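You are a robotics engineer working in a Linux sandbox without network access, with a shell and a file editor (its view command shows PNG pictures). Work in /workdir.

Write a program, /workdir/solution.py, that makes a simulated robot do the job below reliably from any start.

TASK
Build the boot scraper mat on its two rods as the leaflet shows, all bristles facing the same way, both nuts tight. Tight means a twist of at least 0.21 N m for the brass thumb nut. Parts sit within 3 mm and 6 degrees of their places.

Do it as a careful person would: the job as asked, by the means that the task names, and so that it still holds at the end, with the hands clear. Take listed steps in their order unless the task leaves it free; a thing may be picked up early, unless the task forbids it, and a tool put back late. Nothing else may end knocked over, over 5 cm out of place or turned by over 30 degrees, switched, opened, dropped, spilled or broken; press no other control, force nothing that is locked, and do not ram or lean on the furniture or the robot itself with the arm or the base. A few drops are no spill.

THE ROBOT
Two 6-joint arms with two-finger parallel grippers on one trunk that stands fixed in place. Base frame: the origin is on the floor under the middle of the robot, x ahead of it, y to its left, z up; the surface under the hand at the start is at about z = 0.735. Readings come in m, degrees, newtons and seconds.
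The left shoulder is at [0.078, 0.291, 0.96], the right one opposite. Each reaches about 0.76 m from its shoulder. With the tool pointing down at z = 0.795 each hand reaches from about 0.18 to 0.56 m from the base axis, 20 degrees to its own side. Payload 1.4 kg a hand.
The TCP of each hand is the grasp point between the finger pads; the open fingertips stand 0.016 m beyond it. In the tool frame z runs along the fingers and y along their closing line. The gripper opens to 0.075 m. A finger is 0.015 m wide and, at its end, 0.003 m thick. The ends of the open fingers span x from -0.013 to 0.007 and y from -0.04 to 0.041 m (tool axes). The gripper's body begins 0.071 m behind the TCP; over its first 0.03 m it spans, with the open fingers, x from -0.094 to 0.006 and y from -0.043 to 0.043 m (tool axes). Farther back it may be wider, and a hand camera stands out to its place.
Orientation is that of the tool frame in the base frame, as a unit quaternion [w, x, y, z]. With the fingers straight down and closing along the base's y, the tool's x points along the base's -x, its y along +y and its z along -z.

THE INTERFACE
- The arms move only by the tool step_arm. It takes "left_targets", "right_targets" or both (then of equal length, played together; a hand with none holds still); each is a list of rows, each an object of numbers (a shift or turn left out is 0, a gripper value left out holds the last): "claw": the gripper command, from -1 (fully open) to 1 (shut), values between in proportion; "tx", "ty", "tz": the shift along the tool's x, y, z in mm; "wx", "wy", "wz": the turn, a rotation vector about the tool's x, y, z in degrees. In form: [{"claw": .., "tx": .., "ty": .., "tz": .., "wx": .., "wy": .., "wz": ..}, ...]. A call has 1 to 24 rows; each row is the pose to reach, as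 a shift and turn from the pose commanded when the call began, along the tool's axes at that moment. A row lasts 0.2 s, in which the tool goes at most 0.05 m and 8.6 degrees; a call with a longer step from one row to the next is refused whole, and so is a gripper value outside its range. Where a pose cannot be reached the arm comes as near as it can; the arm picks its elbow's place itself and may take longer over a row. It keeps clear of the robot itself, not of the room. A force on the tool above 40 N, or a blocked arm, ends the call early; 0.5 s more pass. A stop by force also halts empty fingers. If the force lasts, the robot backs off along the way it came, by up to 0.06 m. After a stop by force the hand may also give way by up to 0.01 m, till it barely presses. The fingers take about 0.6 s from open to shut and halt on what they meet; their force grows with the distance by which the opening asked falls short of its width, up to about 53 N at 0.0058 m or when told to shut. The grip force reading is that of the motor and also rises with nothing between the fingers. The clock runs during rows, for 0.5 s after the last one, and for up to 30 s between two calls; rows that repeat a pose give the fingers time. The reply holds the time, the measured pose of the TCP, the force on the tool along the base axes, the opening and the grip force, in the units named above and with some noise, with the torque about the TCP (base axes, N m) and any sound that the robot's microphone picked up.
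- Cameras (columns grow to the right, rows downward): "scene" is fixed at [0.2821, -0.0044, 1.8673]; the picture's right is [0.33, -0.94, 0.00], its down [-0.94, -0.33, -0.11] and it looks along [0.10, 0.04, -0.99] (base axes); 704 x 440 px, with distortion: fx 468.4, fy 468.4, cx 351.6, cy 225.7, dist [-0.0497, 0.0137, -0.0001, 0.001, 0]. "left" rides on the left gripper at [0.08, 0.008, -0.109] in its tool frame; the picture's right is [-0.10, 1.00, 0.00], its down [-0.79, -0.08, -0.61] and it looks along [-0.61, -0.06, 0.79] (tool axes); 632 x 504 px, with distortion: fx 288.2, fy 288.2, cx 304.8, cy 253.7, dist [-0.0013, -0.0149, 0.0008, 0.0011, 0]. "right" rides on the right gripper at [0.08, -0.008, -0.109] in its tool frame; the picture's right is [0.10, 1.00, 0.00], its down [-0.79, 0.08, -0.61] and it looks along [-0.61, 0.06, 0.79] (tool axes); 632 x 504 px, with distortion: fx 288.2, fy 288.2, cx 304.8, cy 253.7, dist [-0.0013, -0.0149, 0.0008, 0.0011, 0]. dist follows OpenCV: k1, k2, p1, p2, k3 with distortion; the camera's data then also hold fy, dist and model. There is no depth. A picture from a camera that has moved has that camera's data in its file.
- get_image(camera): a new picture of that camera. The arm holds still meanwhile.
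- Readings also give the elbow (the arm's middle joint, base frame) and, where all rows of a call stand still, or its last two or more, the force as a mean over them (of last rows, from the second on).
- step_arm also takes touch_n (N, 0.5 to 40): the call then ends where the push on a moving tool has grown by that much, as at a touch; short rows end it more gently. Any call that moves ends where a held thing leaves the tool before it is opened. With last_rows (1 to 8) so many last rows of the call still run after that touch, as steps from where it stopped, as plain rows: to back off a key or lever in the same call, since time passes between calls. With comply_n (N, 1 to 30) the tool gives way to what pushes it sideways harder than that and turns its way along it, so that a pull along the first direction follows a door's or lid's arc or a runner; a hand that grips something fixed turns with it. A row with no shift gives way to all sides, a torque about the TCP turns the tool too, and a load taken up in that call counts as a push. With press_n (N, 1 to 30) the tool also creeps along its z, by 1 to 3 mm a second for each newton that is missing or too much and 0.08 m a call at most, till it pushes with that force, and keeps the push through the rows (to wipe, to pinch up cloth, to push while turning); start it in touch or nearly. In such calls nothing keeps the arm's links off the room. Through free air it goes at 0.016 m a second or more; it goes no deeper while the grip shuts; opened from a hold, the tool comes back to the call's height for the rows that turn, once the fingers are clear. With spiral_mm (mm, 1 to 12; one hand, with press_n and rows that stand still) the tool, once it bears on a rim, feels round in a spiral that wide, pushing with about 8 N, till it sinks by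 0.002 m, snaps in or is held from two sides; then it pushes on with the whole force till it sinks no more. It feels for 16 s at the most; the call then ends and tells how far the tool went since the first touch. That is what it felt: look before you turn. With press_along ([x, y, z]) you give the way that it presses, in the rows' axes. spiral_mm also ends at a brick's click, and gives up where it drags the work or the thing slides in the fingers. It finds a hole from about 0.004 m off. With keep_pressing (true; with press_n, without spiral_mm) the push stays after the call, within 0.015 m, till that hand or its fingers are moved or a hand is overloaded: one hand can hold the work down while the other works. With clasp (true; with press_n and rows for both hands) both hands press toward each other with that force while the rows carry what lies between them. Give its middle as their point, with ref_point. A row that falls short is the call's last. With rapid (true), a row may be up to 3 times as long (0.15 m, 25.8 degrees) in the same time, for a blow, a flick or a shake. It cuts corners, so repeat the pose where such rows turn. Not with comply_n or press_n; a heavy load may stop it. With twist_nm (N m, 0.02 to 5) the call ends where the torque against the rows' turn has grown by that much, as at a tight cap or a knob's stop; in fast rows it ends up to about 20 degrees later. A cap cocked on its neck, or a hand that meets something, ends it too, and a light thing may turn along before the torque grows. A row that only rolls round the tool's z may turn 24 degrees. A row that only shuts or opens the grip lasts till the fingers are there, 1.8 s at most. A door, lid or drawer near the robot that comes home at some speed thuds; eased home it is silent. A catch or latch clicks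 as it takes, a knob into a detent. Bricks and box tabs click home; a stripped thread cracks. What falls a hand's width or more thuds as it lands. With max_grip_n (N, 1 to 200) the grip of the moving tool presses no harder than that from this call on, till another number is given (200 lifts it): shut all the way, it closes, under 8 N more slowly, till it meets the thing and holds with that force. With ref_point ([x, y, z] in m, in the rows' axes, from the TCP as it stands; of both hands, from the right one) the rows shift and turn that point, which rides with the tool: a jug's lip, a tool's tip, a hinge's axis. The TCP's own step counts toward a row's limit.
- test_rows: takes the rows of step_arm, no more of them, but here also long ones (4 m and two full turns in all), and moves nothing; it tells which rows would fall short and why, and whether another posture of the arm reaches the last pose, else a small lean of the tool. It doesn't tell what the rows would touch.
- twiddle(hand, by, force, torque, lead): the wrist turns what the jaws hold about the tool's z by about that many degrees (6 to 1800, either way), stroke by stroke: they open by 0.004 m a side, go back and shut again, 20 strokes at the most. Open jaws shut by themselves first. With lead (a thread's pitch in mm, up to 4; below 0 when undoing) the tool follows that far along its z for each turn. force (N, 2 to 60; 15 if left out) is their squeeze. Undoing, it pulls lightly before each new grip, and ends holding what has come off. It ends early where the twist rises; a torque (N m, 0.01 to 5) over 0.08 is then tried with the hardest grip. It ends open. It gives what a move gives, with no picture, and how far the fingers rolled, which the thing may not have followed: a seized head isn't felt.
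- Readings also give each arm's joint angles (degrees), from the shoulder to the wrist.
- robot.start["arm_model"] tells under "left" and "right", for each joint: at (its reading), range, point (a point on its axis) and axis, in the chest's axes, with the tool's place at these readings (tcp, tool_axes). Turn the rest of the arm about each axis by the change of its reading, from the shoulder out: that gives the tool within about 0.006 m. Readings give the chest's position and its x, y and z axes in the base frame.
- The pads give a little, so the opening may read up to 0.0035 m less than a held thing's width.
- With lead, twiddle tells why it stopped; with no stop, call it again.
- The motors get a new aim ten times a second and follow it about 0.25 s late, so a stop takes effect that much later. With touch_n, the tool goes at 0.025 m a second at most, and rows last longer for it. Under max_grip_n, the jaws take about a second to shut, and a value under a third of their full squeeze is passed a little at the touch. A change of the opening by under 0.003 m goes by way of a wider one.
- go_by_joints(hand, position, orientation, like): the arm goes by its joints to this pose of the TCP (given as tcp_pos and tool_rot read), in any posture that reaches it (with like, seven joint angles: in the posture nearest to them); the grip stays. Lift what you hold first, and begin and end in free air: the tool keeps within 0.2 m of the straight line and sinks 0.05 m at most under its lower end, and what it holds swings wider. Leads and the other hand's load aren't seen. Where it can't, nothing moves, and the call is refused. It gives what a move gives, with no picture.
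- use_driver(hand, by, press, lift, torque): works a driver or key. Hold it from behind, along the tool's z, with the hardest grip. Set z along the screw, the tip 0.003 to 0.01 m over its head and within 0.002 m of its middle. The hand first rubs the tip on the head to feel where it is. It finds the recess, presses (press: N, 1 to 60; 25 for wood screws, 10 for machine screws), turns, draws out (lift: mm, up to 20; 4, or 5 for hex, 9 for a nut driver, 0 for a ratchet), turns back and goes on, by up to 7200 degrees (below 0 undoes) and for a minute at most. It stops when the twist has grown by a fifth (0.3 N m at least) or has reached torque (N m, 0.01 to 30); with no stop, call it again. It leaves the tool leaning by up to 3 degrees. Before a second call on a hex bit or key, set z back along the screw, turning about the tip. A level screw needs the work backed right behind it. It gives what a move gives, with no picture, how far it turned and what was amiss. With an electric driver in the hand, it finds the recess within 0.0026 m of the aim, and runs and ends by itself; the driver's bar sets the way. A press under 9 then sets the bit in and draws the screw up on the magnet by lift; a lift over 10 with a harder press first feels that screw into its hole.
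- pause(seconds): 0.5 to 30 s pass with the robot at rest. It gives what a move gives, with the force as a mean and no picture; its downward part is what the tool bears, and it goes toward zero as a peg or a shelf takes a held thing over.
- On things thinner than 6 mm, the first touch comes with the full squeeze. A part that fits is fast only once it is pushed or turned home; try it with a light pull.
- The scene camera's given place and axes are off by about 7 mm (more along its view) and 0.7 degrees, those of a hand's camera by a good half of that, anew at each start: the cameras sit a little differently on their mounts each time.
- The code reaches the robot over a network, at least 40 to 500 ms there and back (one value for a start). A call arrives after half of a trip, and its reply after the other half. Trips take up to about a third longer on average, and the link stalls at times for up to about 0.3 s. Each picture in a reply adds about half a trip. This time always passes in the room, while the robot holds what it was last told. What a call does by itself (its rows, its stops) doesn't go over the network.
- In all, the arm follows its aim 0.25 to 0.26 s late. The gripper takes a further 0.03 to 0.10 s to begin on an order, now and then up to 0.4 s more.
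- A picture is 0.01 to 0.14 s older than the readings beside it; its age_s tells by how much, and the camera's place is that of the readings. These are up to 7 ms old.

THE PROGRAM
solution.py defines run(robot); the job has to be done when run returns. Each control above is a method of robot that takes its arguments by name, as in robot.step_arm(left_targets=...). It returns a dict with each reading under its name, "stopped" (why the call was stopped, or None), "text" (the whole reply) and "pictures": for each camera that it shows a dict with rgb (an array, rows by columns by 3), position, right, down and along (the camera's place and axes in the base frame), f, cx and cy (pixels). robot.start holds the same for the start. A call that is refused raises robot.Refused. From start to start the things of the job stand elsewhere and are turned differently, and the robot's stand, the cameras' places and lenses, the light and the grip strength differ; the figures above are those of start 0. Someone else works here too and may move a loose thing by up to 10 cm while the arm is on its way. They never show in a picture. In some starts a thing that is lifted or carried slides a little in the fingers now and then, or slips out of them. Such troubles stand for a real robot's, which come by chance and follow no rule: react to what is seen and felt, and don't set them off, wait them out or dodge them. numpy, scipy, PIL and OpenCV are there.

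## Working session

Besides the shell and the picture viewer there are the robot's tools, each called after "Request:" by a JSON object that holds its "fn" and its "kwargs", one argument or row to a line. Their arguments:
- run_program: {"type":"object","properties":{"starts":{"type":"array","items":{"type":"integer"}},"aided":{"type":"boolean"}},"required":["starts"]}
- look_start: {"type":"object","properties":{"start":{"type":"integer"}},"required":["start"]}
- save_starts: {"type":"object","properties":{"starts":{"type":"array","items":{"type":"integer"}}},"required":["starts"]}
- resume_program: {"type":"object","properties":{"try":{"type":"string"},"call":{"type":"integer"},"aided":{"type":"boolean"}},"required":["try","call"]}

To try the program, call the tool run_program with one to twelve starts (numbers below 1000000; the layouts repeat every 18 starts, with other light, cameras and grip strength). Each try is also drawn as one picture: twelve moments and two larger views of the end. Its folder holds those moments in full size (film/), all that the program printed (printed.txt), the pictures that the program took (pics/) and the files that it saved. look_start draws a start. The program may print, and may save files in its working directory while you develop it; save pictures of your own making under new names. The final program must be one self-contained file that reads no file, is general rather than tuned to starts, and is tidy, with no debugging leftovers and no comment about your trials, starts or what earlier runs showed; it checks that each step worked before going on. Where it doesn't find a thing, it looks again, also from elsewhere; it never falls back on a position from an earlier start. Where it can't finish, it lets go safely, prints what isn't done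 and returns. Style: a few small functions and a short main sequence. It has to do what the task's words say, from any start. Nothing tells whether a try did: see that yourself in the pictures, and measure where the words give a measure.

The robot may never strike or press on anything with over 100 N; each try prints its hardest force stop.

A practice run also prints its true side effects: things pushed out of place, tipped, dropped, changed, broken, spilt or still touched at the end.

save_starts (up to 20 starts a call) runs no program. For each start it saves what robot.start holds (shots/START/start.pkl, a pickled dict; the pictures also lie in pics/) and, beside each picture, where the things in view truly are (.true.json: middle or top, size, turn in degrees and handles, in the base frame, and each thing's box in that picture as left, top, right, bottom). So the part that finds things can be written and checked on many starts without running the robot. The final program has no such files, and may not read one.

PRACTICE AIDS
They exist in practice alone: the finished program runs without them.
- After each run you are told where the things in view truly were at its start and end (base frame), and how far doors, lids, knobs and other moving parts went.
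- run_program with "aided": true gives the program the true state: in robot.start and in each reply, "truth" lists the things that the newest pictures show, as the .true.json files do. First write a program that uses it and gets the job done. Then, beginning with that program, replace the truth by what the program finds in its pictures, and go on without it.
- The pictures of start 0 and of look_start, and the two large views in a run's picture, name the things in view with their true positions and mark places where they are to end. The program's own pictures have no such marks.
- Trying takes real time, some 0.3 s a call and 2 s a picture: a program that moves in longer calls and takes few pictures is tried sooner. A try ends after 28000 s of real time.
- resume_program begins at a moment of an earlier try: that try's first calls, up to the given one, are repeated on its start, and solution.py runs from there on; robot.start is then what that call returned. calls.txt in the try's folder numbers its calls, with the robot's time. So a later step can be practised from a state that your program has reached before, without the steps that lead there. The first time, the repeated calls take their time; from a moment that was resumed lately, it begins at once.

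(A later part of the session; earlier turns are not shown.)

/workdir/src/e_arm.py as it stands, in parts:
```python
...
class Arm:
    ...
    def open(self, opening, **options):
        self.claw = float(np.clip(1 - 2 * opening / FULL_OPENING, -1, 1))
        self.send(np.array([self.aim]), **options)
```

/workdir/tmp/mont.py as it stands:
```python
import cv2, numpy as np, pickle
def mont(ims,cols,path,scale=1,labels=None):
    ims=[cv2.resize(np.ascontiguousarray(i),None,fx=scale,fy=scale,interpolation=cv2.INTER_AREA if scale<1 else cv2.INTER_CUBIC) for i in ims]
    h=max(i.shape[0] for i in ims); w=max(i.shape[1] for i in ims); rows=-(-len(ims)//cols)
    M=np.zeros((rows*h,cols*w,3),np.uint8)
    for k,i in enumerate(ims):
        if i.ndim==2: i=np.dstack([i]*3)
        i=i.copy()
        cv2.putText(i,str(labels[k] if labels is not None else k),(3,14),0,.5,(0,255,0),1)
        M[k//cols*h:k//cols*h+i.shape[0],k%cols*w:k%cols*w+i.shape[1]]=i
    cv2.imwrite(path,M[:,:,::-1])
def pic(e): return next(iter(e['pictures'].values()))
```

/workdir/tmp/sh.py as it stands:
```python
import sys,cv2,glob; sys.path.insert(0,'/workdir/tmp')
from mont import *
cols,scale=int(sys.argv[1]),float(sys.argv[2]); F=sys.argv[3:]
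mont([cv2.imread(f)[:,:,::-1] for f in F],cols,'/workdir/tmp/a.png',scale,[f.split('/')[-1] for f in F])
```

View /workdir/runs/013_start27/film.png

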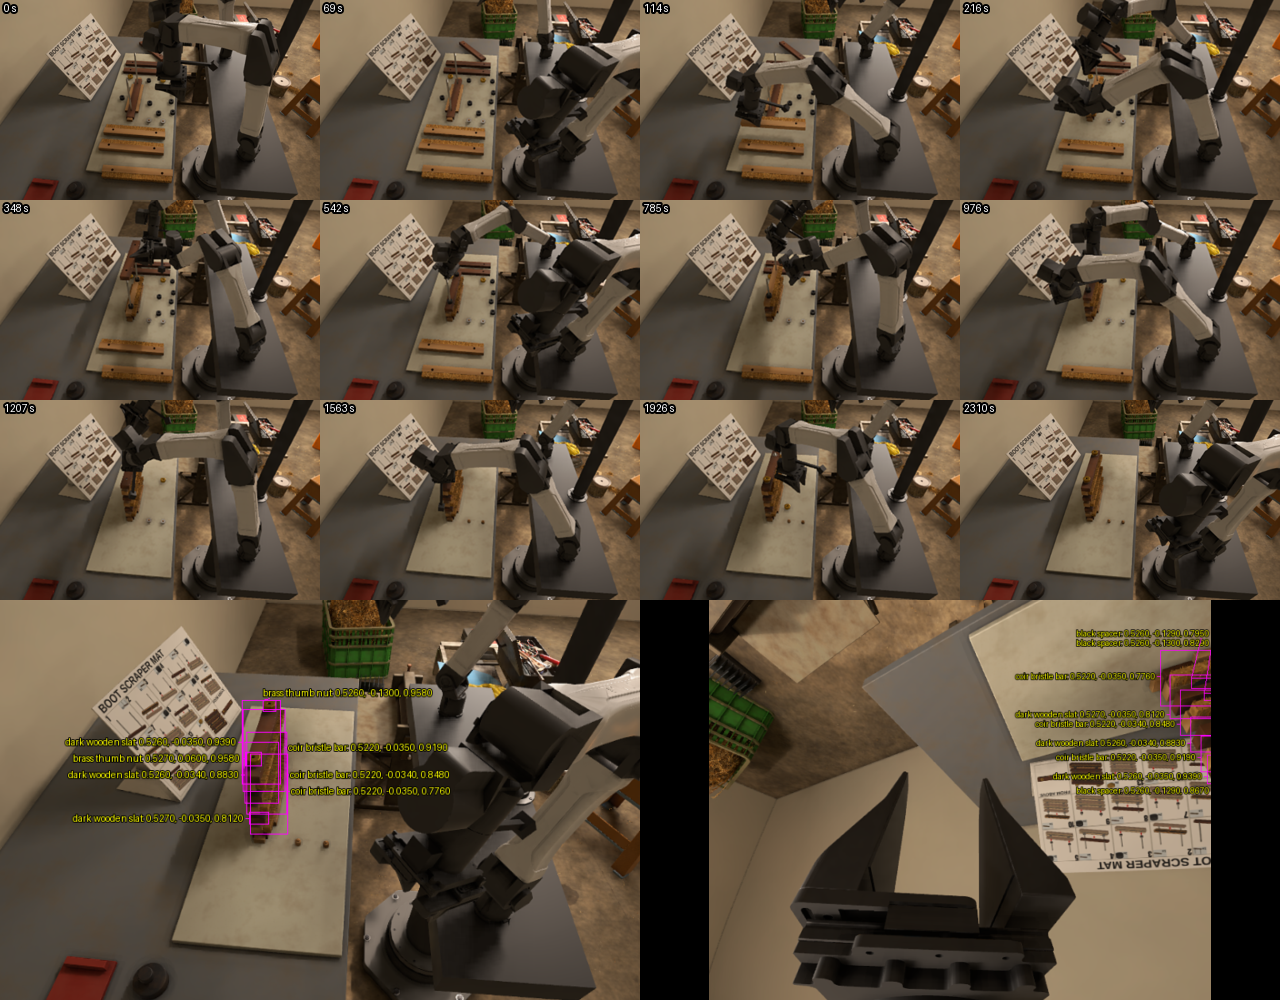

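```bash
cd /workdir && grep -ih "crack\|thud\|click\|sound" runs/01[23]_start*/debug.txt | cut -c1-60,150-300 | head -20; for s in 18 22 27 35; do echo == $s; grep -B4 "FAILED" runs/012_start$s/debug.txt | grep "lying\|FAILED" | grep -v show | cut -c1-140 | head -12; done; grep "lying washer" runs/012_start*/debug.txt | cut -c1-140
```

```text
[202 495s c104]    send r 1 {'max_grip_n': 200} err [-2.1 -0
[1495 3402s c365]    send l 16  err [1.7 0.2 0.6] F [0.3, 0.
[119 242s c47]    send r 7  err [ 1.7 -0.5 -8.7] F [0.3, 0.1
[226 446s c84]    send r 1 {'max_grip_n': 200} err [-0.2  1.
== 18
[124 306s c68] lying spacer 0.0 0.04 [66.] [-0.3  0.  -0.2  0.   0.   0. ]
[124 306s c68] FAILED a spacer is not where it was
[372 811s c146] FAILED the spacer does not go onto its rod
[902 1806s c290] lying washer 0.4 0.37 [48.] [-1.1 -1.2 -0.8  0.  -0.  -0. ]
[902 1806s c290] FAILED a washer is not where it was
[1136 2435s c322] FAILED a nut slipped out of the left hand
[1384 3154s c338] FAILED the nut does not get tight
[1429 3240s c345] FAILED no nut is seen
[1459 3308s c353] lying nut 0.0 0.1 [66.] [ 0.   0.3 -0.3  0.   0.   0. ]
[1459 3308s c353] FAILED a nut is not where it was
[1485 3372s c362] FAILED no nut is seen
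[1643 3705s c384] FAILED a nut slipped out of the right hand
== 22
[274 542s c100] lying bristle bar -0.0 0.23 [60.8] [ 2.   0.7  0.  -0.2  0.2  0.4]
[274 542s c100] FAILED a bristle bar is not where it was
[733 1377s c265] lying washer 0.48 0.37 [48.] [-1.1 -0.3 -0.7  0.1  0.   0. ]
[733 1377s c265] FAILED a washer is not where it was
[822 1542s c292] FAILED the nut does not get tight
[965 1960s c301] FAILED a nut slipped out of the left hand
[1061 2100s c332] FAILED the nut does not go onto its rod
[1124 2160s c351] FAILED the nut does not go onto its rod
[1213 2237s c370] FAILED the nut does not go onto its rod
[1279 2299s c390] FAILED the nut does not go onto its rod
[1350 2367s c411] FAILED the nut does not go onto its rod
[1433 2444s c433] FAILED the nut does not go onto its rod
== 27
[814 1328s c274] FAILED the washer does not go onto its rod
[1115 1907s c324] FAILED a nut slipped out of the left hand
[1149 1977s c334] lying nut 0.0 0.0 [61.6] [ 0.  0.  0.  0.  0. -0.]
[1149 1977s c334] FAILED a nut is not where it was
[1286 2159s c365] FAILED the nut does not go onto its rod
[1406 2260s c389] FAILED the nut does not go onto its rod
[1475 2325s c409] FAILED the nut does not go onto its rod
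[1548 2392s c431] FAILED the nut does not go onto its rod
[1629 2466s c453] FAILED the nut does not go onto its rod
[1753 2572s c481] FAILED the nut does not go onto its rod
== 35
[84 181s c41] FAILED no free way for the right arm
[167 332s c60] lying spacer 0.0 0.01 [66.] [-0.   0.2  0.3  0.   0.  -0. ]
[167 332s c60] FAILED a spacer is not where it was
[707 1201s c213] FAILED the spacer does not go onto its rod
[908 1521s c267] lying washer 0.41 0.27 [48.] [-0.4 -1.6 -3.1 -0.2  0.1 -0. ]
[908 1521s c267] FAILED a washer is not where it was
[1025 1727s c293] FAILED the nut does not get tight
[1202 2251s c301] FAILED a nut slipped out of the left hand
[1332 2417s c335] FAILED the nut does not go onto its rod
[1386 2476s c352] FAILED the nut does not go onto its rod
[1435 2528s c369] FAILED the nut does not go onto its rod
[1497 2589s c388] FAILED the nut does not go onto its rod
runs/012_start18/debug.txt:[866 1723s c279] lying washer 0.88 0.78 [48.] [-0.6 -1.5 -0.7  0.2  0.2 -0. ]
runs/012_start18/debug.txt:[902 1806s c290] lying washer 0.4 0.37 [48.] [-1.1 -1.2 -0.8  0.  -0.  -0. ]
runs/012_start18/debug.txt:[936 1893s c299] lying washer 0.54 0.76 [48.] [ 1.5  0.5  1.2 -0.2  0.2  0. ]
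runs/012_start22/debug.txt:[661 1280s c242] lying washer 0.85 0.76 [48.] [-0.3 -0.7 -0.5 -0.   0.2 -0. ]
runs/012_start22/debug.txt:[733 1377s c265] lying washer 0.48 0.37 [48.] [-1.1 -0.3 -0.7  0.1  0.   0. ]
runs/012_start22/debug.txt:[766 1446s c275] lying washer 0.84 0.82 [48.] [ 2.2  3.   1.6  0.2  0.1 -0. ]
runs/012_start27/debug.txt:[734 1249s c253] lying washer 0.63 0.76 [48.] [-1.3 -0.1 -0.9  0.  -0.1  0. ]
runs/012_start27/debug.txt:[854 1384s c285] lying washer 0.8 0.78 [48.] [-0.2  0.5  0.1 -0.  -0.1  0. ]
runs/012_start35/debug.txt:[862 1452s c256] lying washer 0.86 0.76 [48.] [-0.1 -1.4 -1.1  0.2  0.3 -0. ]
runs/012_start35/debug.txt:[908 1521s c267] lying washer 0.41 0.27 [48.] [-0.4 -1.6 -3.1 -0.2  0.1 -0. ]
runs/012_start35/debug.txt:[943 1597s c277] lying washer 0.54 0.88 [48.] [ 0.9  2.6  2.4 -0.1  0.2 -0. ]
```

```bash
cd /workdir && cat src/b_view.py
```

```text
# ---------------------------------------------------------------- pictures

EDGE_NOISE = 0.8
EXACT = np.zeros((6, 6))


def ramp(value, low, high):
    """0 at low, 1 at high."""
    return np.clip((value - low) / (high - low), 0, 1)


def colour_maps(rgb, white):
    """How much each pixel looks like each material, judged against the board's colour."""
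    tone = np.log((rgb + 3) / (white + 3)).astype(np.float32)
    light, red, yellow = tone[..., 1], tone[..., 0] - tone[..., 1], tone[..., 1] - tone[..., 2]
    wood, golden = ramp(red, 0.12, 0.2) * ramp(red, 0.75, 0.6), yellow - red
    return {'board': ramp(red, 0.17, 0.09) * ramp(light, -0.75, -0.3) * ramp(yellow, -0.12, -0.03) * ramp(yellow, 0.25, 0.13),
            'dark': wood * ramp(golden, 0.05, -0.04) * ramp(light, -0.25, -0.5),
            'light': wood * ramp(golden, -0.04, 0.03) * ramp(golden, 0.25, 0.15) * ramp(light, -1.4, -1.0),
            'coir': wood * ramp(golden, 0.12, 0.22) * ramp(golden, 0.7, 0.5),
            'brass': ramp(golden, 0.4, 0.6),
            'black': ramp(red, 0.22, 0.12) * ramp(yellow, 0.3, 0.15) * ramp(light, -0.75, -1.1)}


def given_pose(picture):
    pose = shift(*picture['position'])
    pose[:3, :3] = Rotation.from_matrix(np.c_[picture['right'], picture['down'], picture['along']]).as_matrix()
    return pose


class View:
    """A picture, the pose of its camera, how far things may seem off in it, and what hides them: balls and blocks."""

    def __init__(self, picture, pose, white=None, balls=np.zeros((0, 4)), blocks=()):
        self.picture, self.pose, self.balls, self.blocks = picture, pose, balls, list(blocks)
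        self.spread = EXACT
        self.rgb = cv2.GaussianBlur(picture['rgb'].astype(np.float32), (0, 0), 0.6)
        self.white = self.board_colour() if white is None else white
        self.maps = colour_maps(cv2.GaussianBlur(self.rgb, (0, 0), 0.7), self.white)

    def board_colour(self):
        """The board is the brighter part of what shows where it should lie."""
        points = RNG.uniform((-0.18, -0.3, 0), (0.1, 0.3, 0), (3000, 3))
        colours = self.sample(self.rgb, self.project(points[None, self.sees(points) | (np.arange(3000) == 0)]))[0]
        return np.median(colours[colours[:, 1] >= np.percentile(colours[:, 1], 50)], axis=0)

    def but(self, **changes):
        view = copy(self)
        vars(view).update(changes)
        return view

    def behind(self, blocks):
        return self.but(blocks=self.blocks + blocks)

    def corrected(self, fit, floor):
        """The view as it is known after a fit of fixed things; that is no better than floor."""
        return self.but(pose=inv(fit.pose) @ self.pose, spread=widened(fit.spread, doubt(floor, floor, 100 * floor, 100 * floor)))

    @property
    def eye(self):
        return self.pose[:3, 3]

    def project(self, points):
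        local = (points - self.eye) @ self.pose[:3, :3]
        depth = np.maximum(local[..., 2], 1e-3)
        x, y = local[..., 0] / depth, local[..., 1] / depth
        lens = self.picture
        k1, k2, p1, p2, k3 = lens['dist']
        r2 = np.minimum(x * x + y * y, 2.8)
        bulge = 1 + r2 * (k1 + r2 * (k2 + r2 * k3))
        return np.stack([lens['f'] * (x * bulge + 2 * p1 * x * y + p2 * (r2 + 2 * x * x)) + lens['cx'],
                         lens['fy'] * (y * bulge + 2 * p2 * x * y + p1 * (r2 + 2 * y * y)) + lens['cy']], -1)

    def sample(self, image, pixels, smooth=cv2.INTER_LINEAR):
        if not pixels.size:
            return np.zeros(pixels.shape[:-1] + image.shape[2:], np.float32)
        return cv2.remap(image, pixels.astype(np.float32), None, smooth, borderMode=cv2.BORDER_REPLICATE)

    def framed(self, points, border=4):
        pixels = self.project(points)
        inside = (pixels > border) & (pixels < np.array(self.rgb.shape[1::-1]) - border)
        return inside.all(-1) & ((points - self.eye) @ self.pose[:3, 2] > 0.02)

    def sees(self, points, blocks=()):
        return self.framed(points) & ~hidden(self.eye, points, self.balls, self.blocks + list(blocks))

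    def edges(self, shape, pose):
        """The part of a shape's outline that shows, and the size of a pixel at each of its points."""
        edge = outline(shape, (inv(pose) @ self.pose)[:3, 3])
        points = place(pose, edge.points)
        shown = self.sees(points, blocks_of(shape, pose))
        return Outline(*(field[shown] for field in edge)), norm(points[shown] - self.eye, axis=1) / self.picture['f']

    def contrast(self, edge, pixel, poses, width):
        """For each pose, how well the outline parts the shape's colours from their surroundings."""
        reach = edge.outward * (pixel * width)[:, None]
        inner, outer = (self.project(place(poses, edge.points + side * reach)) for side in (-1, 1))
        score = np.zeros(inner.shape[:-1], np.float32)
        for colour in set(edge.colour) - {''}:
            own = edge.colour == colour
            image = cv2.GaussianBlur(self.maps.get(colour, self.rgb), (0, 0), width / 2)
            step = self.sample(image, inner[:, own]) - self.sample(image, outer[:, own])
            score[:, own] = step if colour in self.maps else np.tanh(norm(step, axis=-1) / 40)
        return score @ edge.weight

    def foresee(self, shape, pose, spread):
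        """What would be left of a doubt about a shape's pose after fitting it to this view."""
        edge, pixel = self.edges(shape, pose)
        slopes = np.c_[edge.outward, np.radians(np.cross(edge.points, edge.outward))] * (edge.weight / pixel / EDGE_NOISE)[:, None]
        return np.linalg.cholesky(inv(slopes.T @ slopes + inv(spread @ spread.T)))

    def trace(self, points, outward, span):
        """The sharpest change of colour near each outline point: its pixel, its normal, whether it is clear."""
        pixels = self.project(points)
        normal = unit(self.project(points + 1e-4 * outward) - pixels)
        offsets = np.arange(-span - 1, span + 1.1, 0.5)
        line = pixels[:, None] + normal[:, None] * offsets[:, None]
        along = (normal[:, ::-1] * [1, -1])[:, None]
        profile = sum(self.sample(self.rgb, line + k * along, cv2.INTER_CUBIC) for k in (-1, 0, 1)) / 3
        slope = norm(profile[:, 2:] - profile[:, :-2], axis=2)
        peaks = slope[:, 1:-1] * (slope[:, 1:-1] >= np.maximum(slope[:, :-2], slope[:, 2:]))
        best = (peaks * np.exp(-(offsets[2:-2] / span) ** 2)).argmax(1)
        before, top, after = (slope[np.arange(len(best)), best + k] for k in range(3))
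        offset = offsets[best + 2] + np.clip(0.25 * (before - after) / np.minimum(before - 2 * top + after, -1e-6), -0.5, 0.5)
        return pixels + normal * offset[:, None], normal, peaks[np.arange(len(best)), best] > 5


def hidden(eye, points, balls, blocks):
    """Whether a ball or a block lies between the eye and each point."""
    rays, lengths = unit(points - eye), norm(points - eye, axis=1)
    centres = balls[:, :3] - eye
    ahead = rays @ centres.T
    depth = (balls[:, 3] * 1.1 + 0.001) ** 2 - (centres ** 2).sum(1) + ahead ** 2
    ball = (depth > 0) & (ahead > 0) & (ahead - np.sqrt(abs(depth)) < lengths[:, None])
    covered = (ball & (norm(centres, axis=1) > balls[:, 3] + 0.02)).any(1)
    for pose, half, radius in blocks:
        start, local = (eye - pose[:3, 3]) @ pose[:3, :3], rays @ pose[:3, :3] + 1e-9
        near, far = np.sort([(side * (half + [radius, radius, 0] - 0.0004) - start) / local for side in (1, -1)], 0)
        near, far = near.max(1), far.min(1)
        if radius:
            level = (local[:, :2] ** 2).sum(1)
            nearest = -local[:, :2] @ start[:2] / level
            chord = np.sqrt(np.maximum(nearest ** 2 - (start[:2] @ start[:2] - (radius - 0.0004) ** 2) / level, 0))
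            near, far = np.maximum(near, nearest - chord), np.minimum(far, nearest + chord)
        covered |= (near < np.minimum(far, lengths - 0.001)) & (far > 0)
    return covered


def doubt(across, up, tilt, yaw):
    """How far a pose may be off: a matrix that turns unit noise into steps."""
    return np.diag([across, across, up, tilt, tilt, yaw]) + 1e-6 * np.eye(6)


def widened(*spreads):
    """The sum of several doubts about the same pose."""
    return np.linalg.cholesky(sum(spread @ spread.T for spread in spreads))


def narrowed(spread, other):
    """What is left of two doubts about the same pose."""
    return inv(np.linalg.cholesky(inv(spread @ spread.T) + inv(other @ other.T))).T


def carried(pose, spread):
    """A doubt about the fixture's frame, as it tells on a pose in that frame."""
    return to_step(inv(pose) @ to_pose(1e-3 * spread.T) @ pose).T / 1e-3


def search(views, shape, pose, spread, widths, lead=0.0, tries=200):
    """Finds a shape's pose within about spread by trying ever nearer ones; lead scatters where it begins."""
    best, scatter = lead * RNG.normal(size=spread.shape[1]), np.eye(spread.shape[1])
    for width in widths:
        seen = [(view, *view.edges(shape, pose @ to_pose(spread @ best))) for view in views]
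        for _ in range(3):
            steps = np.vstack([best, RNG.multivariate_normal(best, scatter, tries)])
            poses = pose @ to_pose(steps @ spread.T)
            scores = sum(view.contrast(edge, pixel, poses, width) for view, edge, pixel in seen) - 0.5 * (steps ** 2).sum(1)
            good = steps[np.argsort(-scores)[:tries // 12]]
            best, scatter = good[0], (good - good[0]).T @ (good - good[0]) / len(good) + 0.15 * scatter
    return pose @ to_pose(spread @ best)


class Fit(namedtuple('Fit', 'pose spread shown met contrast slopes misses')):
    """A shape laid on pictures: for each one, how much outline shows, how much of it met an edge, and the step in
    colour across it. The misses that are left, with their slopes, hold for a fit to a single picture."""

    @property
    def support(self):
        return self.met.sum() / (self.shown.sum() + 1)

    @property
    def merit(self):
        return self.support * self.contrast


NUDGE = np.array([1e-5] * 3 + [1e-3] * 3)
NUDGES = to_pose(np.vstack([np.zeros(6), np.diag(NUDGE)]))


def misses_of(view, pose, edge, pixels, normal, clear, span):
    """By how many pixels an outline misses the traced edges, and those misses and their slopes, weighted."""
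    miss = ((view.project(place(pose @ NUDGES, edge.points)) - pixels) * normal).sum(-1)
    trust = edge.weight * clear / np.sqrt(1 + (miss[0] / (0.25 * span)) ** 2) / EDGE_NOISE
    return np.where(clear, miss[0], np.inf), miss[0] * trust, ((miss[1:] - miss[0]) * trust).T / NUDGE


def refine(views, shape, prior, spread, pose=None, spans=(2.5, 2, 1.5)):
    """Lays a shape's outline on the edges in the pictures, keeping it within about spread of the prior pose."""
    pose = prior if pose is None else pose
    stiffness = inv(np.linalg.cholesky(spread @ spread.T))
    drifts, count = np.zeros((len(views), 6)), len(views)
    levers = [carried(pose, view.spread) for view in views]

    def seeming():
        return [pose @ to_pose(lever @ drift) for lever, drift in zip(levers, drifts)]

    for span in spans:
        edges = [view.edges(shape, seen) for view, seen in zip(views, seeming())]
        traces = [view.trace(place(seen, edge.points), edge.outward @ seen[:3, :3].T, span)
                  for view, seen, (edge, _) in zip(views, seeming(), edges)]
        for _ in range(4):
            plain, misses, slopes = zip(*(misses_of(view, seen, edge, *trace, span)
                                          for view, seen, (edge, _), trace in zip(views, seeming(), edges, traces)))
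            system = np.block([[np.vstack(slopes), block_diag(*map(np.dot, slopes, levers))],
                               [block_diag(stiffness, np.eye(6 * count))]])
            step = np.linalg.lstsq(system, -np.hstack([*misses, stiffness @ to_step(inv(prior) @ pose), *drifts]), rcond=None)[0]
            pose, drifts = pose @ to_pose(step[:6]), drifts + step[6:].reshape(-1, 6)
    shown = np.array([edge.weight.sum() for edge, _ in edges])
    met = np.array([edge.weight @ (abs(miss) < 0.8) for (edge, _), miss in zip(edges, plain)])
    contrast = sum(view.contrast(*edge, seen[None], 2)[0] for view, edge, seen in zip(views, edges, seeming()))
    contrast /= sum(edge.weight[edge.colour != ''].sum() for edge, _ in edges) + 1
    basis, brief = np.linalg.qr(np.vstack([slopes[0], np.zeros((6, 6))]))
    return Fit(pose, np.linalg.cholesky(inv(system.T @ system)[:6, :6]), shown, met, contrast, brief,
               basis[:-6].T @ (misses[0] + slopes[0] @ step[:6]))


def locate(views, shape, prior, spread, widths, attempts, near=None):
    """The best fit of several searches; it ends early once two of them agree on a good one."""
    fits = [refine(views, shape, prior, spread, spans=(4, 3, 2, 1.5))]
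    for attempt in range(attempts):
        found = search(views, shape, prior, spread if near is None else near, widths, lead=0.8 * (attempt % 2))
        fits = sorted(fits + [refine(views, shape, prior, spread, found)], key=lambda fit: -fit.merit)
        if fits[1].support > 0.72 and fits[1].merit > 0.94 * fits[0].merit:
            break
    return fits[0]


CELL = 0.0025
GROUND = np.stack(np.meshgrid(np.arange(-0.38, 0.24, CELL), np.arange(-0.7, 0.7, CELL), 0.01, indexing='ij'), -1)[:, :, 0]


def top_view(views):
    """The views' colour maps laid on the board's plane and blended, the nearer and steeper ones counting more."""
    plan, total = {}, 1e-3
    for view in views:
        coarse = GROUND[2::4, 2::4]
        rays = view.eye - coarse
        worth = view.sees(coarse.reshape(-1, 3)).reshape(coarse.shape[:2]) * rays[..., 2] ** 2 / norm(rays, axis=2) ** 4
        worth = cv2.resize(cv2.erode(worth, np.ones((2, 2))), GROUND.shape[1::-1]).astype(np.float32)
        pixels, total = view.project(GROUND), total + worth
        plan = {colour: plan.get(colour, 0) + worth * view.sample(image, pixels) for colour, image in view.maps.items()}
    return {colour: image / total for colour, image in plan.items()}


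def likely_places(plan, shape, yaws, count):
    """The poses at which the top view looks most like the shape."""
    size = int(max(norm(pose[:2, 3]) + norm(half[:2]) + radius for pose, half, radius in blocks_of(shape)) / CELL) + 9
    window = np.stack(np.meshgrid(*[np.arange(-size, size + 1) * CELL] * 2, 0, indexing='ij'), -1)[:, :, 0]
    scores = []
    for yaw in yaws:
        gaps = {}
        for body in (body for body in shape if body.half):
            (pose, half, radius), = blocks_of([body], turn(2, yaw))
            gap = norm(np.maximum(abs(place(inv(pose), window)) - half, 0)[..., :2], axis=2) - radius
            gaps[body.colour] = np.minimum(gaps.get(body.colour, 1), gap)
        nearest = np.min(list(gaps.values()), axis=0)
        rim = (nearest > 0.006) & (nearest < 0.018)
        scores.append(sum(cv2.filter2D(plan[colour], -1, (gap <= 0) / (gap <= 0).sum() - rim / rim.sum())
                          for colour, gap in gaps.items()) / len(gaps))
    best, which = np.max(scores, axis=0), np.argmax(scores, axis=0)
    peaks = np.argwhere((best == cv2.dilate(best, np.ones((9, 9)))) & (best > 0.1))
    peaks = sorted(map(tuple, peaks), key=lambda peak: -best[peak])[:count]
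    return [shift(*GROUND[peak][:2]) @ turn(2, yaws[which[peak]]) for peak in peaks]
```

```bash
cd /workdir && grep -ih "crack\|thud\|click\|sound" runs/01[23]_start*/debug.txt | sed 's/err.*w 0/ w 0/' | cut -c1-200; grep -il "thud" runs/01[23]_start*/debug.txt; python3 tmp/sh.py 4 0.6 runs/012_start18/v*_902_lying.jpg runs/012_start22/v*_733_lying.jpg runs/012_start35/v*_908_lying.jpg runs/012_start35/v*_943_lying.jpg runs/012_start18/v*_124_lying.jpg runs/012_start22/v*_274_lying.jpg runs/012_start35/v*_167_lying.jpg runs/013_start27/v*_1132_lying.jpg
```

```text
[202 495s c104]    send r 1 {'max_grip_n': 200}  w 0.0398  heard: thud
[1495 3402s c365]    send l 16   w 0.0461  heard: thud
[119 242s c47]    send r 7   w 0.0294  heard: thud
[226 446s c84]    send r 1 {'max_grip_n': 200}  w 0.0396  heard: thud
runs/012_start18/debug.txt
runs/012_start35/debug.txt
```

View /workdir/tmp/a.png

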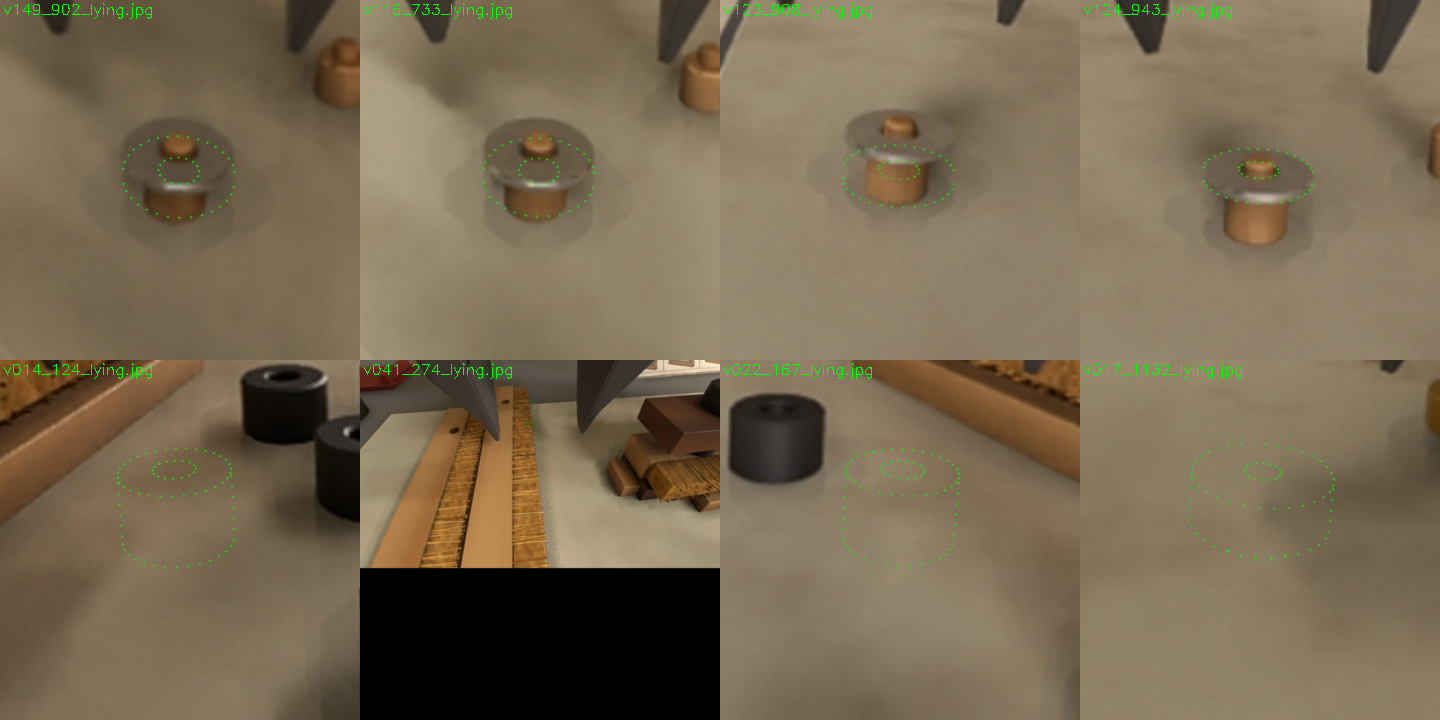

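```bash
cd /workdir && f() { awk -v a=$2 -v b=$3 '{n=substr($1,2)+0} n>=a && n<=b' runs/012_start$1/debug.txt | grep "held \|offset\|dipped\|watch\|pick\|FAILED\|lowered\|seated " | grep -v show | sed 's/ c[0-9]*\]/]/' | cut -c1-150; }; f 18 300 400 | tail -62; 
```

```text
[301 694s] watch left 120 88 1.94 [-0.01  0.02  0.17] [-44.  35.  -0.  61.  16. 108.]
[304 706s] seated spacer 0.78 [0.79] [53.] [-0.   0.2 -0.1 -0.1  0.1  0. ]
[305 708s] pick right spacer 7.9 [-157.7  -80.9    0.7    0.2   -0.     0. ] tool z [ 0.12  0.66 -0.74] 0.041999999999999996
[317 733s] watch left 120 10 2.06 [-0.15  0.09  0.02] [-40.  15.  15.   1.  11. -56.]
[321 744s] held spacer 0.36 [0.76 0.54] [49. 27.] [-3.6 -0.7  2.   0.2  0.6  0. ] sd [0.4 0.3 0.2 0.9 0.7 0. ] tilt [1.4 0.2]
[321 744s] offset 5.6 [-5.6  0.1 17.7  0.3  1.4 -0. ]
[328 752s] held spacer 0.42 [0.65 0.58] [51. 35.] [-1.  -0.1 -0.1  0.6  0.4  0. ] sd [0.3 0.2 0.2 0.7 0.6 0. ] tilt [ 0.9 -0.3]
[328 752s] offset 1.0 [-1.  -0.1 -0.9  0.6  0.8 -0. ]
[331 757s] held spacer 0.43 [0.71 0.52] [48. 29.] [ 1.7  0.8 -0.6 -0.4 -0.5  0. ] sd [0.9 0.7 0.9 0.9 0.7 0. ] tilt [-2.8 -0.6]
[331 757s] dipped [ 9.6 -0.  -0.2 -0.4 -2.9 -0. ]
[334 761s] held spacer 0.42 [0.69 0.56] [51. 32.] [-1.3  1.9  0.5  1.6  0.7 -0. ] sd [0.4 0.2 0.2 0.7 0.7 0. ] tilt [ 1.7 -1.6]
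[334 761s] offset 4.1 [-2.9  2.9  0.5  2.1  1.  -0. ]
[344 772s] held spacer 0.43 [0.66 0.6 ] [49. 27.] [ 0.1 -0.1  0.9 -0.1 -0.1  0. ] sd [0.4 0.3 0.2 0.9 0.8 0. ] tilt [0.1 0.1]
[344 772s] offset 1.1 [-0.5 -1.  -0.3 -0.   0.2  0. ]
[347 777s] held spacer 0.38 [0.7  0.75] [49. 29.] [ 1.1 -1.9 -0.9 -0.7 -0.3 -0. ] sd [0.6 0.7 0.4 0.8 0.6 0. ] tilt [-3.2 -0.2]
[347 777s] dipped [10.5 -1.6  0.4 -0.9 -3.1 -0. ]
[350 781s] held spacer 0.46 [0.68 0.5 ] [49. 33.] [-0.2  1.2 -0.4 -0.3 -0.   0. ] sd [0.4 0.3 0.2 0.9 0.8 0. ] tilt [ 0.1 -0. ]
[350 781s] offset 1.7 [-0.3  1.6 -0.   0.1  0.1 -0. ]
[354 785s] held spacer 0.43 [0.67 0.51] [50. 35.] [-1.2  0.1 -0.1 -0.3  0.  -0. ] sd [0.3 0.3 0.2 0.8 0.7 0. ] tilt [-0.2  0.3]
[354 785s] offset 1.0 [-0.7  0.6  0.3 -0.4 -0.1 -0. ]
[357 790s] held spacer 0.51 [0.69 0.59] [50. 30.] [ 1.6 -0.7 -0.   0.4 -0.1  0. ] sd [0.7 0.7 0.5 0.8 0.7 0. ] tilt [-2.5 -1.5]
[357 790s] dipped [ 9.9 -0.3 -0.2  0.5 -2.9  0. ]
[360 794s] held spacer 0.52 [0.65 0.67] [50. 33.] [-0.3 -0.8 -0.4  0.1  0.7 -0. ] sd [0.4 0.3 0.2 0.8 0.7 0. ] tilt [0.8 0.2]
[360 794s] offset 0.9 [-0.7 -0.5 -1.7  0.1  0.8 -0. ]
[368 802s] held spacer 0.5 [0.64 0.64] [50. 32.] [-0.4  1.1  0.4 -0.7 -0.2  0. ] sd [0.3 0.2 0.2 0.7 0.7 0. ] tilt [-0.4  0.5]
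[368 802s] offset 1.1 [-0.2  1.  -0.3 -0.7 -0.2 -0. ]
[371 807s] held spacer 0.46 [0.77 0.78] [49. 24.] [ 2.1 -0.3  0.4 -0.2 -0.8 -0. ] sd [0.6 0.7 0.4 0.8 0.7 0. ] tilt [-3.3 -1. ]
[371 807s] dipped [ 9.8  0.1  0.3 -0.2 -3.4 -0. ]
[372 811s] FAILED the spacer does not go onto its rod
[375 814s] watch left 120 185 1.65 [-0.14  0.05  0.08] [-39.  21.   1.  23.   6. -83.]
[378 820s] held spacer 0.49 [0.7  0.91] [48. 28.] [ 0.7  1.2 -1.   0.2  0.   0. ] sd [0.3 0.2 0.3 0.8 0.7 0. ] tilt [0.5 0.2]
[378 820s] offset 1.3 [-1.2 -0.6 16.  -0.   0.6  0. ]
[388 831s] held spacer 0.41 [0.74 0.87] [48. 25.] [-0.1 -0.  -0.1  0.1 -0.4 -0. ] sd [0.3 0.3 0.2 0.8 0.7 0. ] tilt [ 0.1 -0.3]
[388 831s] offset 1.2 [-1.2 -0.  -1.3  0.4  0.  -0. ]
[398 842s] held spacer 0.46 [0.74 0.86] [48. 25.] [-0.3 -0.4 -0.2 -0.1 -0.  -0. ] sd [0.3 0.2 0.2 0.8 0.7 0. ] tilt [ 0.3 -0. ]
[398 842s] offset 0.8 [-0.8 -0.4 -1.5  0.1  0.3 -0. ]
```

```bash
cd /workdir && cat > tmp/dips.py <<'EOF'
import re,sys,glob,numpy as np
rows=[]
for f in sorted(sum((glob.glob(f'runs/{p}*/debug.txt') for p in sys.argv[1:]),[])):
    off=None; out=[]
    for l in open(f):
        m=re.match(r'\[(\d+) (\d+)s c\d+\] (\w+) (.*)',l)
        if not m: continue
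        n,t,w,rest=m.groups()
        vec=lambda s:np.array(re.findall(r'\[([^\]]*)\]',s)[0].split(),float)
        if w=='held': kind=rest.split(' 0.')[0].split(' -0.')[0]
        if w=='watch': eye=rest[0]
        if w=='offset': off=vec(rest)
        if w=='dipped':
            d=vec(rest); ok=d[2]<{'nut':-2,'washer':-4}.get(kind,-6)
            rows.append((f,int(n),kind,eye,off,d,ok))
            out.append(kind[:2]+('+' if ok else '-'))
    print(f[5:16],' '.join(out))
for kind in ('bristle bar','slat','spacer','washer','nut'):
    R=[r for r in rows if r[2]==kind]
    if R: print(kind,len(R),'ok %.2f'%np.mean([r[6] for r in R]))
if len(sys.argv)<3:
  for r in rows:
    if not r[6] and r[2]!='nut': print(r[0][9:16],r[1],r[2][:3],r[3],r[4][:3],r[5][:5])
EOF
python3 tmp/dips.py 012
```

```text
012_start18 br+ sp+ sp+ sl+ sp+ sp- sp- sp- sp- sp+ br- br+ sp+ sp+ sl+ sp- sp- sp- sp+ sp+ br+ sl+ wa+ wa- wa+ nu+ nu+ nu+
012_start22 br+ sp+ sp+ sl+ sp+ sp+ br+ sp+ sp+ sl+ sp+ sp+ br+ sl+ wa- wa+ wa+ nu+ nu- nu- nu- nu- nu- nu- nu- nu- nu- nu- nu- nu- nu- nu- nu- nu- nu- nu- nu- nu- nu- nu- nu- nu-
012_start27 br+ sp+ sp+ sl- sl- sl- sl+ sp+ sp+ br+ sp+ sp- sp- sp+ sl+ sp- sp+ sp+ br+ sl+ wa- wa- wa- wa- wa+ wa- wa- wa- wa+ nu- nu- nu+ nu- nu- nu- nu- nu- nu- nu- nu- nu- nu- nu- nu- nu- nu- nu- nu- nu- nu- nu- nu- nu- nu- nu- nu-
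012_start35 br+ sp+ sp+ sl+ sp- sp- sp+ sp+ br+ sp+ sp+ sl+ sp+ sp- sp- sp- sp- sp+ br+ sl+ wa+ wa+ nu+ nu- nu- nu- nu- nu- nu- nu- nu- nu- nu- nu- nu- nu- nu- nu- nu- nu- nu- nu- nu- nu- nu- nu- nu-
bristle bar 13 ok 0.92
slat 15 ok 0.80
spacer 48 ok 0.67
washer 17 ok 0.47
nut 80 ok 0.07
start18 331 spa l [-1.  -0.1 -0.9] [ 9.6 -0.  -0.2 -0.4 -2.9]
start18 347 spa l [-0.5 -1.  -0.3] [10.5 -1.6  0.4 -0.9 -3.1]
start18 357 spa l [-0.7  0.6  0.3] [ 9.9 -0.3 -0.2  0.5 -2.9]
start18 371 spa l [-0.2  1.  -0.3] [ 9.8  0.1  0.3 -0.2 -3.4]
start18 463 bri l [ 0.6 -0.8  0.3] [ 0.7 -0.6 -5.7  2.8 -1.9]
start18 641 spa r [-0.4  0.1 -2.3] [ 9.5 -1.6 -0.4 -0.1 -2.6]
start18 664 spa r [-0.1  0.  -1.6] [ 1.4  0.7 -4.8  2.4 -2.5]
start18 686 spa r [ 0.1 -0.7 -2. ] [ 7.6 -1.9 -0.4  2.  -2.8]
start18 973 was l [-0.7 -0.5 -1.6] [ 1.1  0.  -3.6 -0.1 -0.7]
start22 689 was r [ 0.9  0.7 -1. ] [ 2.6  0.7 -1.3 -0.3 -1.6]
start27 186 sla r [ 0.2  0.4 -0.9] [ 1.1  0.9 -0.8 -0.4 -1.8]
start27 197 sla r [ 0.4  0.3 -1.4] [ 0.4  0.4 -2.  -0.9 -0.5]
start27 209 sla r [ 0.  -0.1  0.3] [ 0.2  0.  -2.8 -1.3 -1.3]
start27 439 spa l [ 0.8 -0.7 -1. ] [ 7.9 -0.1 -0.   0.5 -3.1]
start27 467 spa l [ 0.3 -0.2 -1.8] [ 2.7 -0.7 -2.3  1.  -2.3]
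start27 565 spa l [ 0.1 -1.  -1.3] [ 1.5 -1.  -0.9  1.3 -1.9]
start27 757 was l [-0.1  0.1 -3.4] [ 3.5  1.1 -1.1  0.  -1.3]
start27 766 was l [-0.2  0.4 -1.2] [ 1.6 -0.2 -1.7 -0.2 -1.3]
start27 782 was l [-0.  -0.8  0.7] [ 3.  -0.2 -2.1 -0.4 -1. ]
start27 813 was l [ 1.  -0.3  0.9] [ 3.9 -0.9 -0.9 -0.2 -1.7]
start27 881 was l [ 0.4  0.1 -1.4] [ 1.5  0.1 -0.5  0.3 -1.2]
start27 890 was l [ 0.5 -0.5 -0.9] [ 1.2  0.1 -0.7  0.3 -1.2]
start27 899 was l [-0.5  0.8 -1.1] [ 0.6  1.5 -1.2 -1.9 -4.2]
start35 303 spa r [-0.   0.6  0.2] [ 5.8  2.  -0.2 -0.3 -2.7]
start35 320 spa r [-0.1  0.2  0.7] [ 6.6  2.9 -1.2  0.1 -2.5]
start35 664 spa l [-0.9 -0.6 -1.3] [ 5.9 -0.4 -1.  -0.5 -2.3]
start35 675 spa l [ 0.3  0.5 -0.6] [ 5.7 -0.8 -1.  -0.2 -2.3]
start35 692 spa l [-0.7  0.7 -0.6] [ 6.2  0.1 -0.7 -0.4 -2.7]
start35 706 spa l [-0.4 -0.8  0.3] [ 9.6 -0.3 -1.  -0.3 -3.1]
```

```bash
cd /workdir && cat >> tmp/dips.py <<'EOF'
for kind in ('bristle bar','slat','spacer','washer','nut'):
    R=[r for r in rows if r[2]==kind and r[6]]
    if R: print(kind,'before',np.mean([r[4][:3] for r in R],0).round(1),np.std([r[4][:3] for r in R],0).round(1),'after',np.mean([r[5][:5] for r in R],0).round(1),np.std([r[5][:5] for r in R],0).round(1))
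EOF
python3 tmp/dips.py 012 013 | tail -5; python3 - <<'EOF'
import sys; sys.argv=['x','012','013']
import io,contextlib
with contextlib.redirect_stdout(io.StringIO()): exec(open('/workdir/tmp/dips.py').read())
for r in rows:
    if r[6] and r[2] in('spacer','washer'): print(r[0][9:16],r[1],r[2][:3],r[3],r[4][:3],r[5][:5])
EOF
awk '{n=substr($1,2)+0} n>=326 && n<=332' runs/012_start18/debug.txt | cut -c1-170
```

```text
bristle bar before [-0.1 -0.  -0.2] [0.4 0.4 1.4] after [ -0.4  -0.2 -15.8   0.1   0.1] [0.4 0.6 3.1 0.4 0.3]
slat before [0.1 0.  0.2] [0.4 0.6 0.9] after [ -0.3   0.2 -14.4   0.    0.1] [0.5 0.6 2.7 0.2 0.5]
spacer before [-0.2  0.1 -0.5] [0.5 0.6 1.7] after [  0.   -0.1 -16.7   0.1   0. ] [0.7 0.6 3.3 0.9 0.7]
washer before [-0.2  0.2  0.1] [0.6 0.5 1.6] after [ 0.3 -0.  -8.4  0.2  0. ] [1.1 0.4 1.6 0.4 0.9]
nut before [-0.2  0.2 -1.1] [0.5 0.5 1.4] after [ 0.1  0.4 -5.4  0.6 -1.2] [0.8 0.4 2.7 1.4 1.2]
start18 171 spa r [-0.6  0.4 -1.3] [  0.7   0.6 -16.    1.5  -0.3]
start18 199 spa l [-0.9  0.4 -1. ] [  0.5  -0.8 -15.9  -0.7  -0.6]
start18 297 spa r [ 0.1  0.6 -1.6] [  0.4  -0.3 -17.5  -1.3  -0. ]
start18 401 spa l [-0.8 -0.4 -1.5] [ -0.2  -0.8 -15.2  -0.2  -0.1]
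start18 515 spa r [ 0.4 -0.3  1.3] [  0.1   0.1 -14.   -1.3  -0. ]
start18 557 spa l [-1.   0.6 -0.6] [  0.1   0.2 -16.4   0.   -0.1]
start18 698 spa r [-0.5  0.5 -1.7] [  0.7  -0.4 -13.4   1.5  -0.3]
start18 746 spa l [ 0.5 -0.7 -0.3] [-0.  -0.1 -9.  -1.5  1.1]
start18 888 was r [-1.   0.2 -3.4] [ 1.6 -0.2 -8.6 -0.3  0.7]
start18 984 was l [-0.8  0.6 -0.1] [ 1.   0.3 -8.4  1.1 -1.5]
start22 134 spa l [-0.7  0.9 -0.3] [  0.    0.7 -17.8  -0.6  -0.1]
start22 159 spa l [-1.1 -0.3  0.3] [ -0.3  -0.7 -17.2   0.1  -0.5]
start22 235 spa l [-0.2 -0.   0.1] [ -0.3  -0.9 -17.3   0.7   1. ]
start22 263 spa l [ 0.7  0.4 -1.6] [  2.    0.5 -12.    0.7  -3. ]
start22 378 spa r [0.6 1.3 0.8] [ -0.2   0.5 -19.2  -0.3   0.5]
start22 412 spa l [0.3 0.6 0.9] [ -0.6   0.1 -18.4   0.5   0.2]
start22 492 spa r [ 0.1 -0.8 -0.6] [ -0.1   1.2 -16.    2.7  -0.1]
start22 539 spa l [0.1 1.  0.1] [ -0.6   0.2 -16.9   0.    0. ]
start22 722 was r [0.3 0.9 1.1] [-0.5  0.7 -9.6  0.3 -0.3]
start22 784 was l [-0.7  0.2 -0.2] [-0.5 -0.7 -8.1  0.2  0.4]
start27 115 spa l [-0.4 -0.  -1.6] [ -0.2   0.5 -21.3  -1.3   0.7]
start27 145 spa l [-0.7 -0.3  0.6] [ -0.6  -0.4 -14.3  -0.2   0.5]
start27 255 spa l [-0.2  1.1 -3.7] [  0.2  -1.3 -11.5  -0.1  -0.6]
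start27 305 spa l [ 0.5  0.9 -2.3] [  2.9   0.5 -12.2   0.1  -1. ]
start27 398 spa l [-0.1  0.1 -3. ] [  0.    0.5 -22.3  -1.2   0.8]
start27 476 spa l [-0.8 -0.2 -0. ] [ -0.2  -0.4 -17.5   0.4   0.2]
start27 580 spa l [ 0.1 -0.3 -2. ] [ -0.2  -0.5 -21.8   0.3   0.1]
start27 611 spa l [-0.3  0.3 -2. ] [ -0.5  -0.6 -22.2   0.3   0.1]
start27 843 was l [-0.2 -0.9  2.1] [ 2.4  0.4 -6.6  0.1 -1. ]
start27 913 was l [0.8 0.6 1.4] [-0.2 -0.3 -6.3  0.  -0. ]
start35 154 spa r [-0.9  0.3  2.3] [ -0.7  -0.4 -14.7   0.1   0.3]
start35 223 spa l [-0.3 -0.5 -0.2] [ -0.3  -0.1 -12.8   0.9   0.9]
start35 330 spa r [-0.5 -0.2  2.5] [ -0.6  -0.3 -15.3  -0.1  -0.1]
start35 364 spa l [-0.7  0.1  1.2] [ -0.2  -0.6 -23.8   0.5   0.7]
start35 472 spa r [ 0.5 -0.   1.7] [ -0.1   0.6 -18.7   0.9   0.2]
start35 507 spa l [ 0.2 -0.7 -3.1] [ -0.2  -0.1 -17.4   0.4  -0.2]
start35 593 spa r [-0.1 -1.   2.9] [ -0.4   0.4 -18.7  -0.8   0.2]
start35 727 spa l [-0.4  0.5 -2.5] [ -0.6   0.  -16.9   0.1   0.9]
start35 894 was r [0.5 0.2 0.8] [ -0.9  -0.4 -11.6  -0.2   0.9]
start35 969 was l [-0.6  0.2 -0.6] [-0.4  0.1 -8.2  0.8  1.2]
[326 752s c135]    send r 1  err [-3.9 -2.1 -2.7] F [-2.2, -0.1, -0.3] M [0.0, -0.02, 0.02] w 0.022 
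[326 752s c135]    settle [0.1 0.2 0.9] [ 0.02  0.33 -0.38  0.42 -0.05  0.06]
[327 752s c135] fix right 0.67 0.81 [252.] [-0.2  0.5 -0.4 -0.   0.1  0. ] sd [0.2 0.2 0.2 0.  0.  0.1]
[327 752s c135] rods 0.72 [86.] [ 0.  -0.   0.2 -0.   0.  -0. ]
[328 752s c136] fix left 0.78 0.84 [175.] [ 0.8  2.1 -0.6  0.1  0.   0.3] sd [0.2 0.2 0.2 0.1 0.  0.1]
[328 752s c136] rods 0.69 [96.] [ 0.2  0.1 -0.1  0.   0.  -0. ]
[328 752s c136] held spacer 0.42 [0.65 0.58] [51. 35.] [-1.  -0.1 -0.1  0.6  0.4  0. ] sd [0.3 0.2 0.2 0.7 0.6 0. ] tilt [ 0.9 -0.3]
[328 752s c136]    show v040_328_held.jpg
[328 752s c136] offset 1.0 [-1.  -0.1 -0.9  0.6  0.8 -0. ]
[329 757s c136]    send r 10  err [ 6.8  1.4 14. ] F [0.3, -1.2, 3.8] M [-0.01, 0.03, -0.02] w 0.022 
[330 757s c136] fix right 0.38 0.8 [246.] [-0.2  0.  -0.6  0.2  0.2 -0.3] sd [0.3 0.2 0.3 0.1 0.1 0.1]
[330 757s c136]    show v041_330_fix.jpg
[330 757s c136] rods 0.33 [90.] [-0.2  0.5 -0.3  0.1  0.1 -0. ]
[331 757s c137] fix left 0.49 0.75 [173.] [ 3.2  1.6  0.7 -0.1 -0.1  0.5] sd [0.2 0.2 0.3 0.1 0.1 0.1]
[331 757s c137]    show v042_331_fix.jpg
[331 757s c137] rods 0.34 [92.] [-0.9  0.3  0.2 -0.   0.1  0. ]
[331 757s c137] held spacer 0.43 [0.71 0.52] [48. 29.] [ 1.7  0.8 -0.6 -0.4 -0.5  0. ] sd [0.9 0.7 0.9 0.9 0.7 0. ] tilt [-2.8 -0.6]
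[331 757s c137]    show v043_331_held.jpg
[331 757s c137] dipped [ 9.6 -0.  -0.2 -0.4 -2.9 -0. ]
[332 761s c137]    send r 4  err [-3.3 -0.1 -5.5] F [-0.6, 0.2, -0.7] M [0.02, 0.01, 0.0] w 0.0221 
[332 761s c137]    settle [1.8 0.4 0.1] [-0.08 -0.06 -0.11  0.51  0.48  0.22]
```

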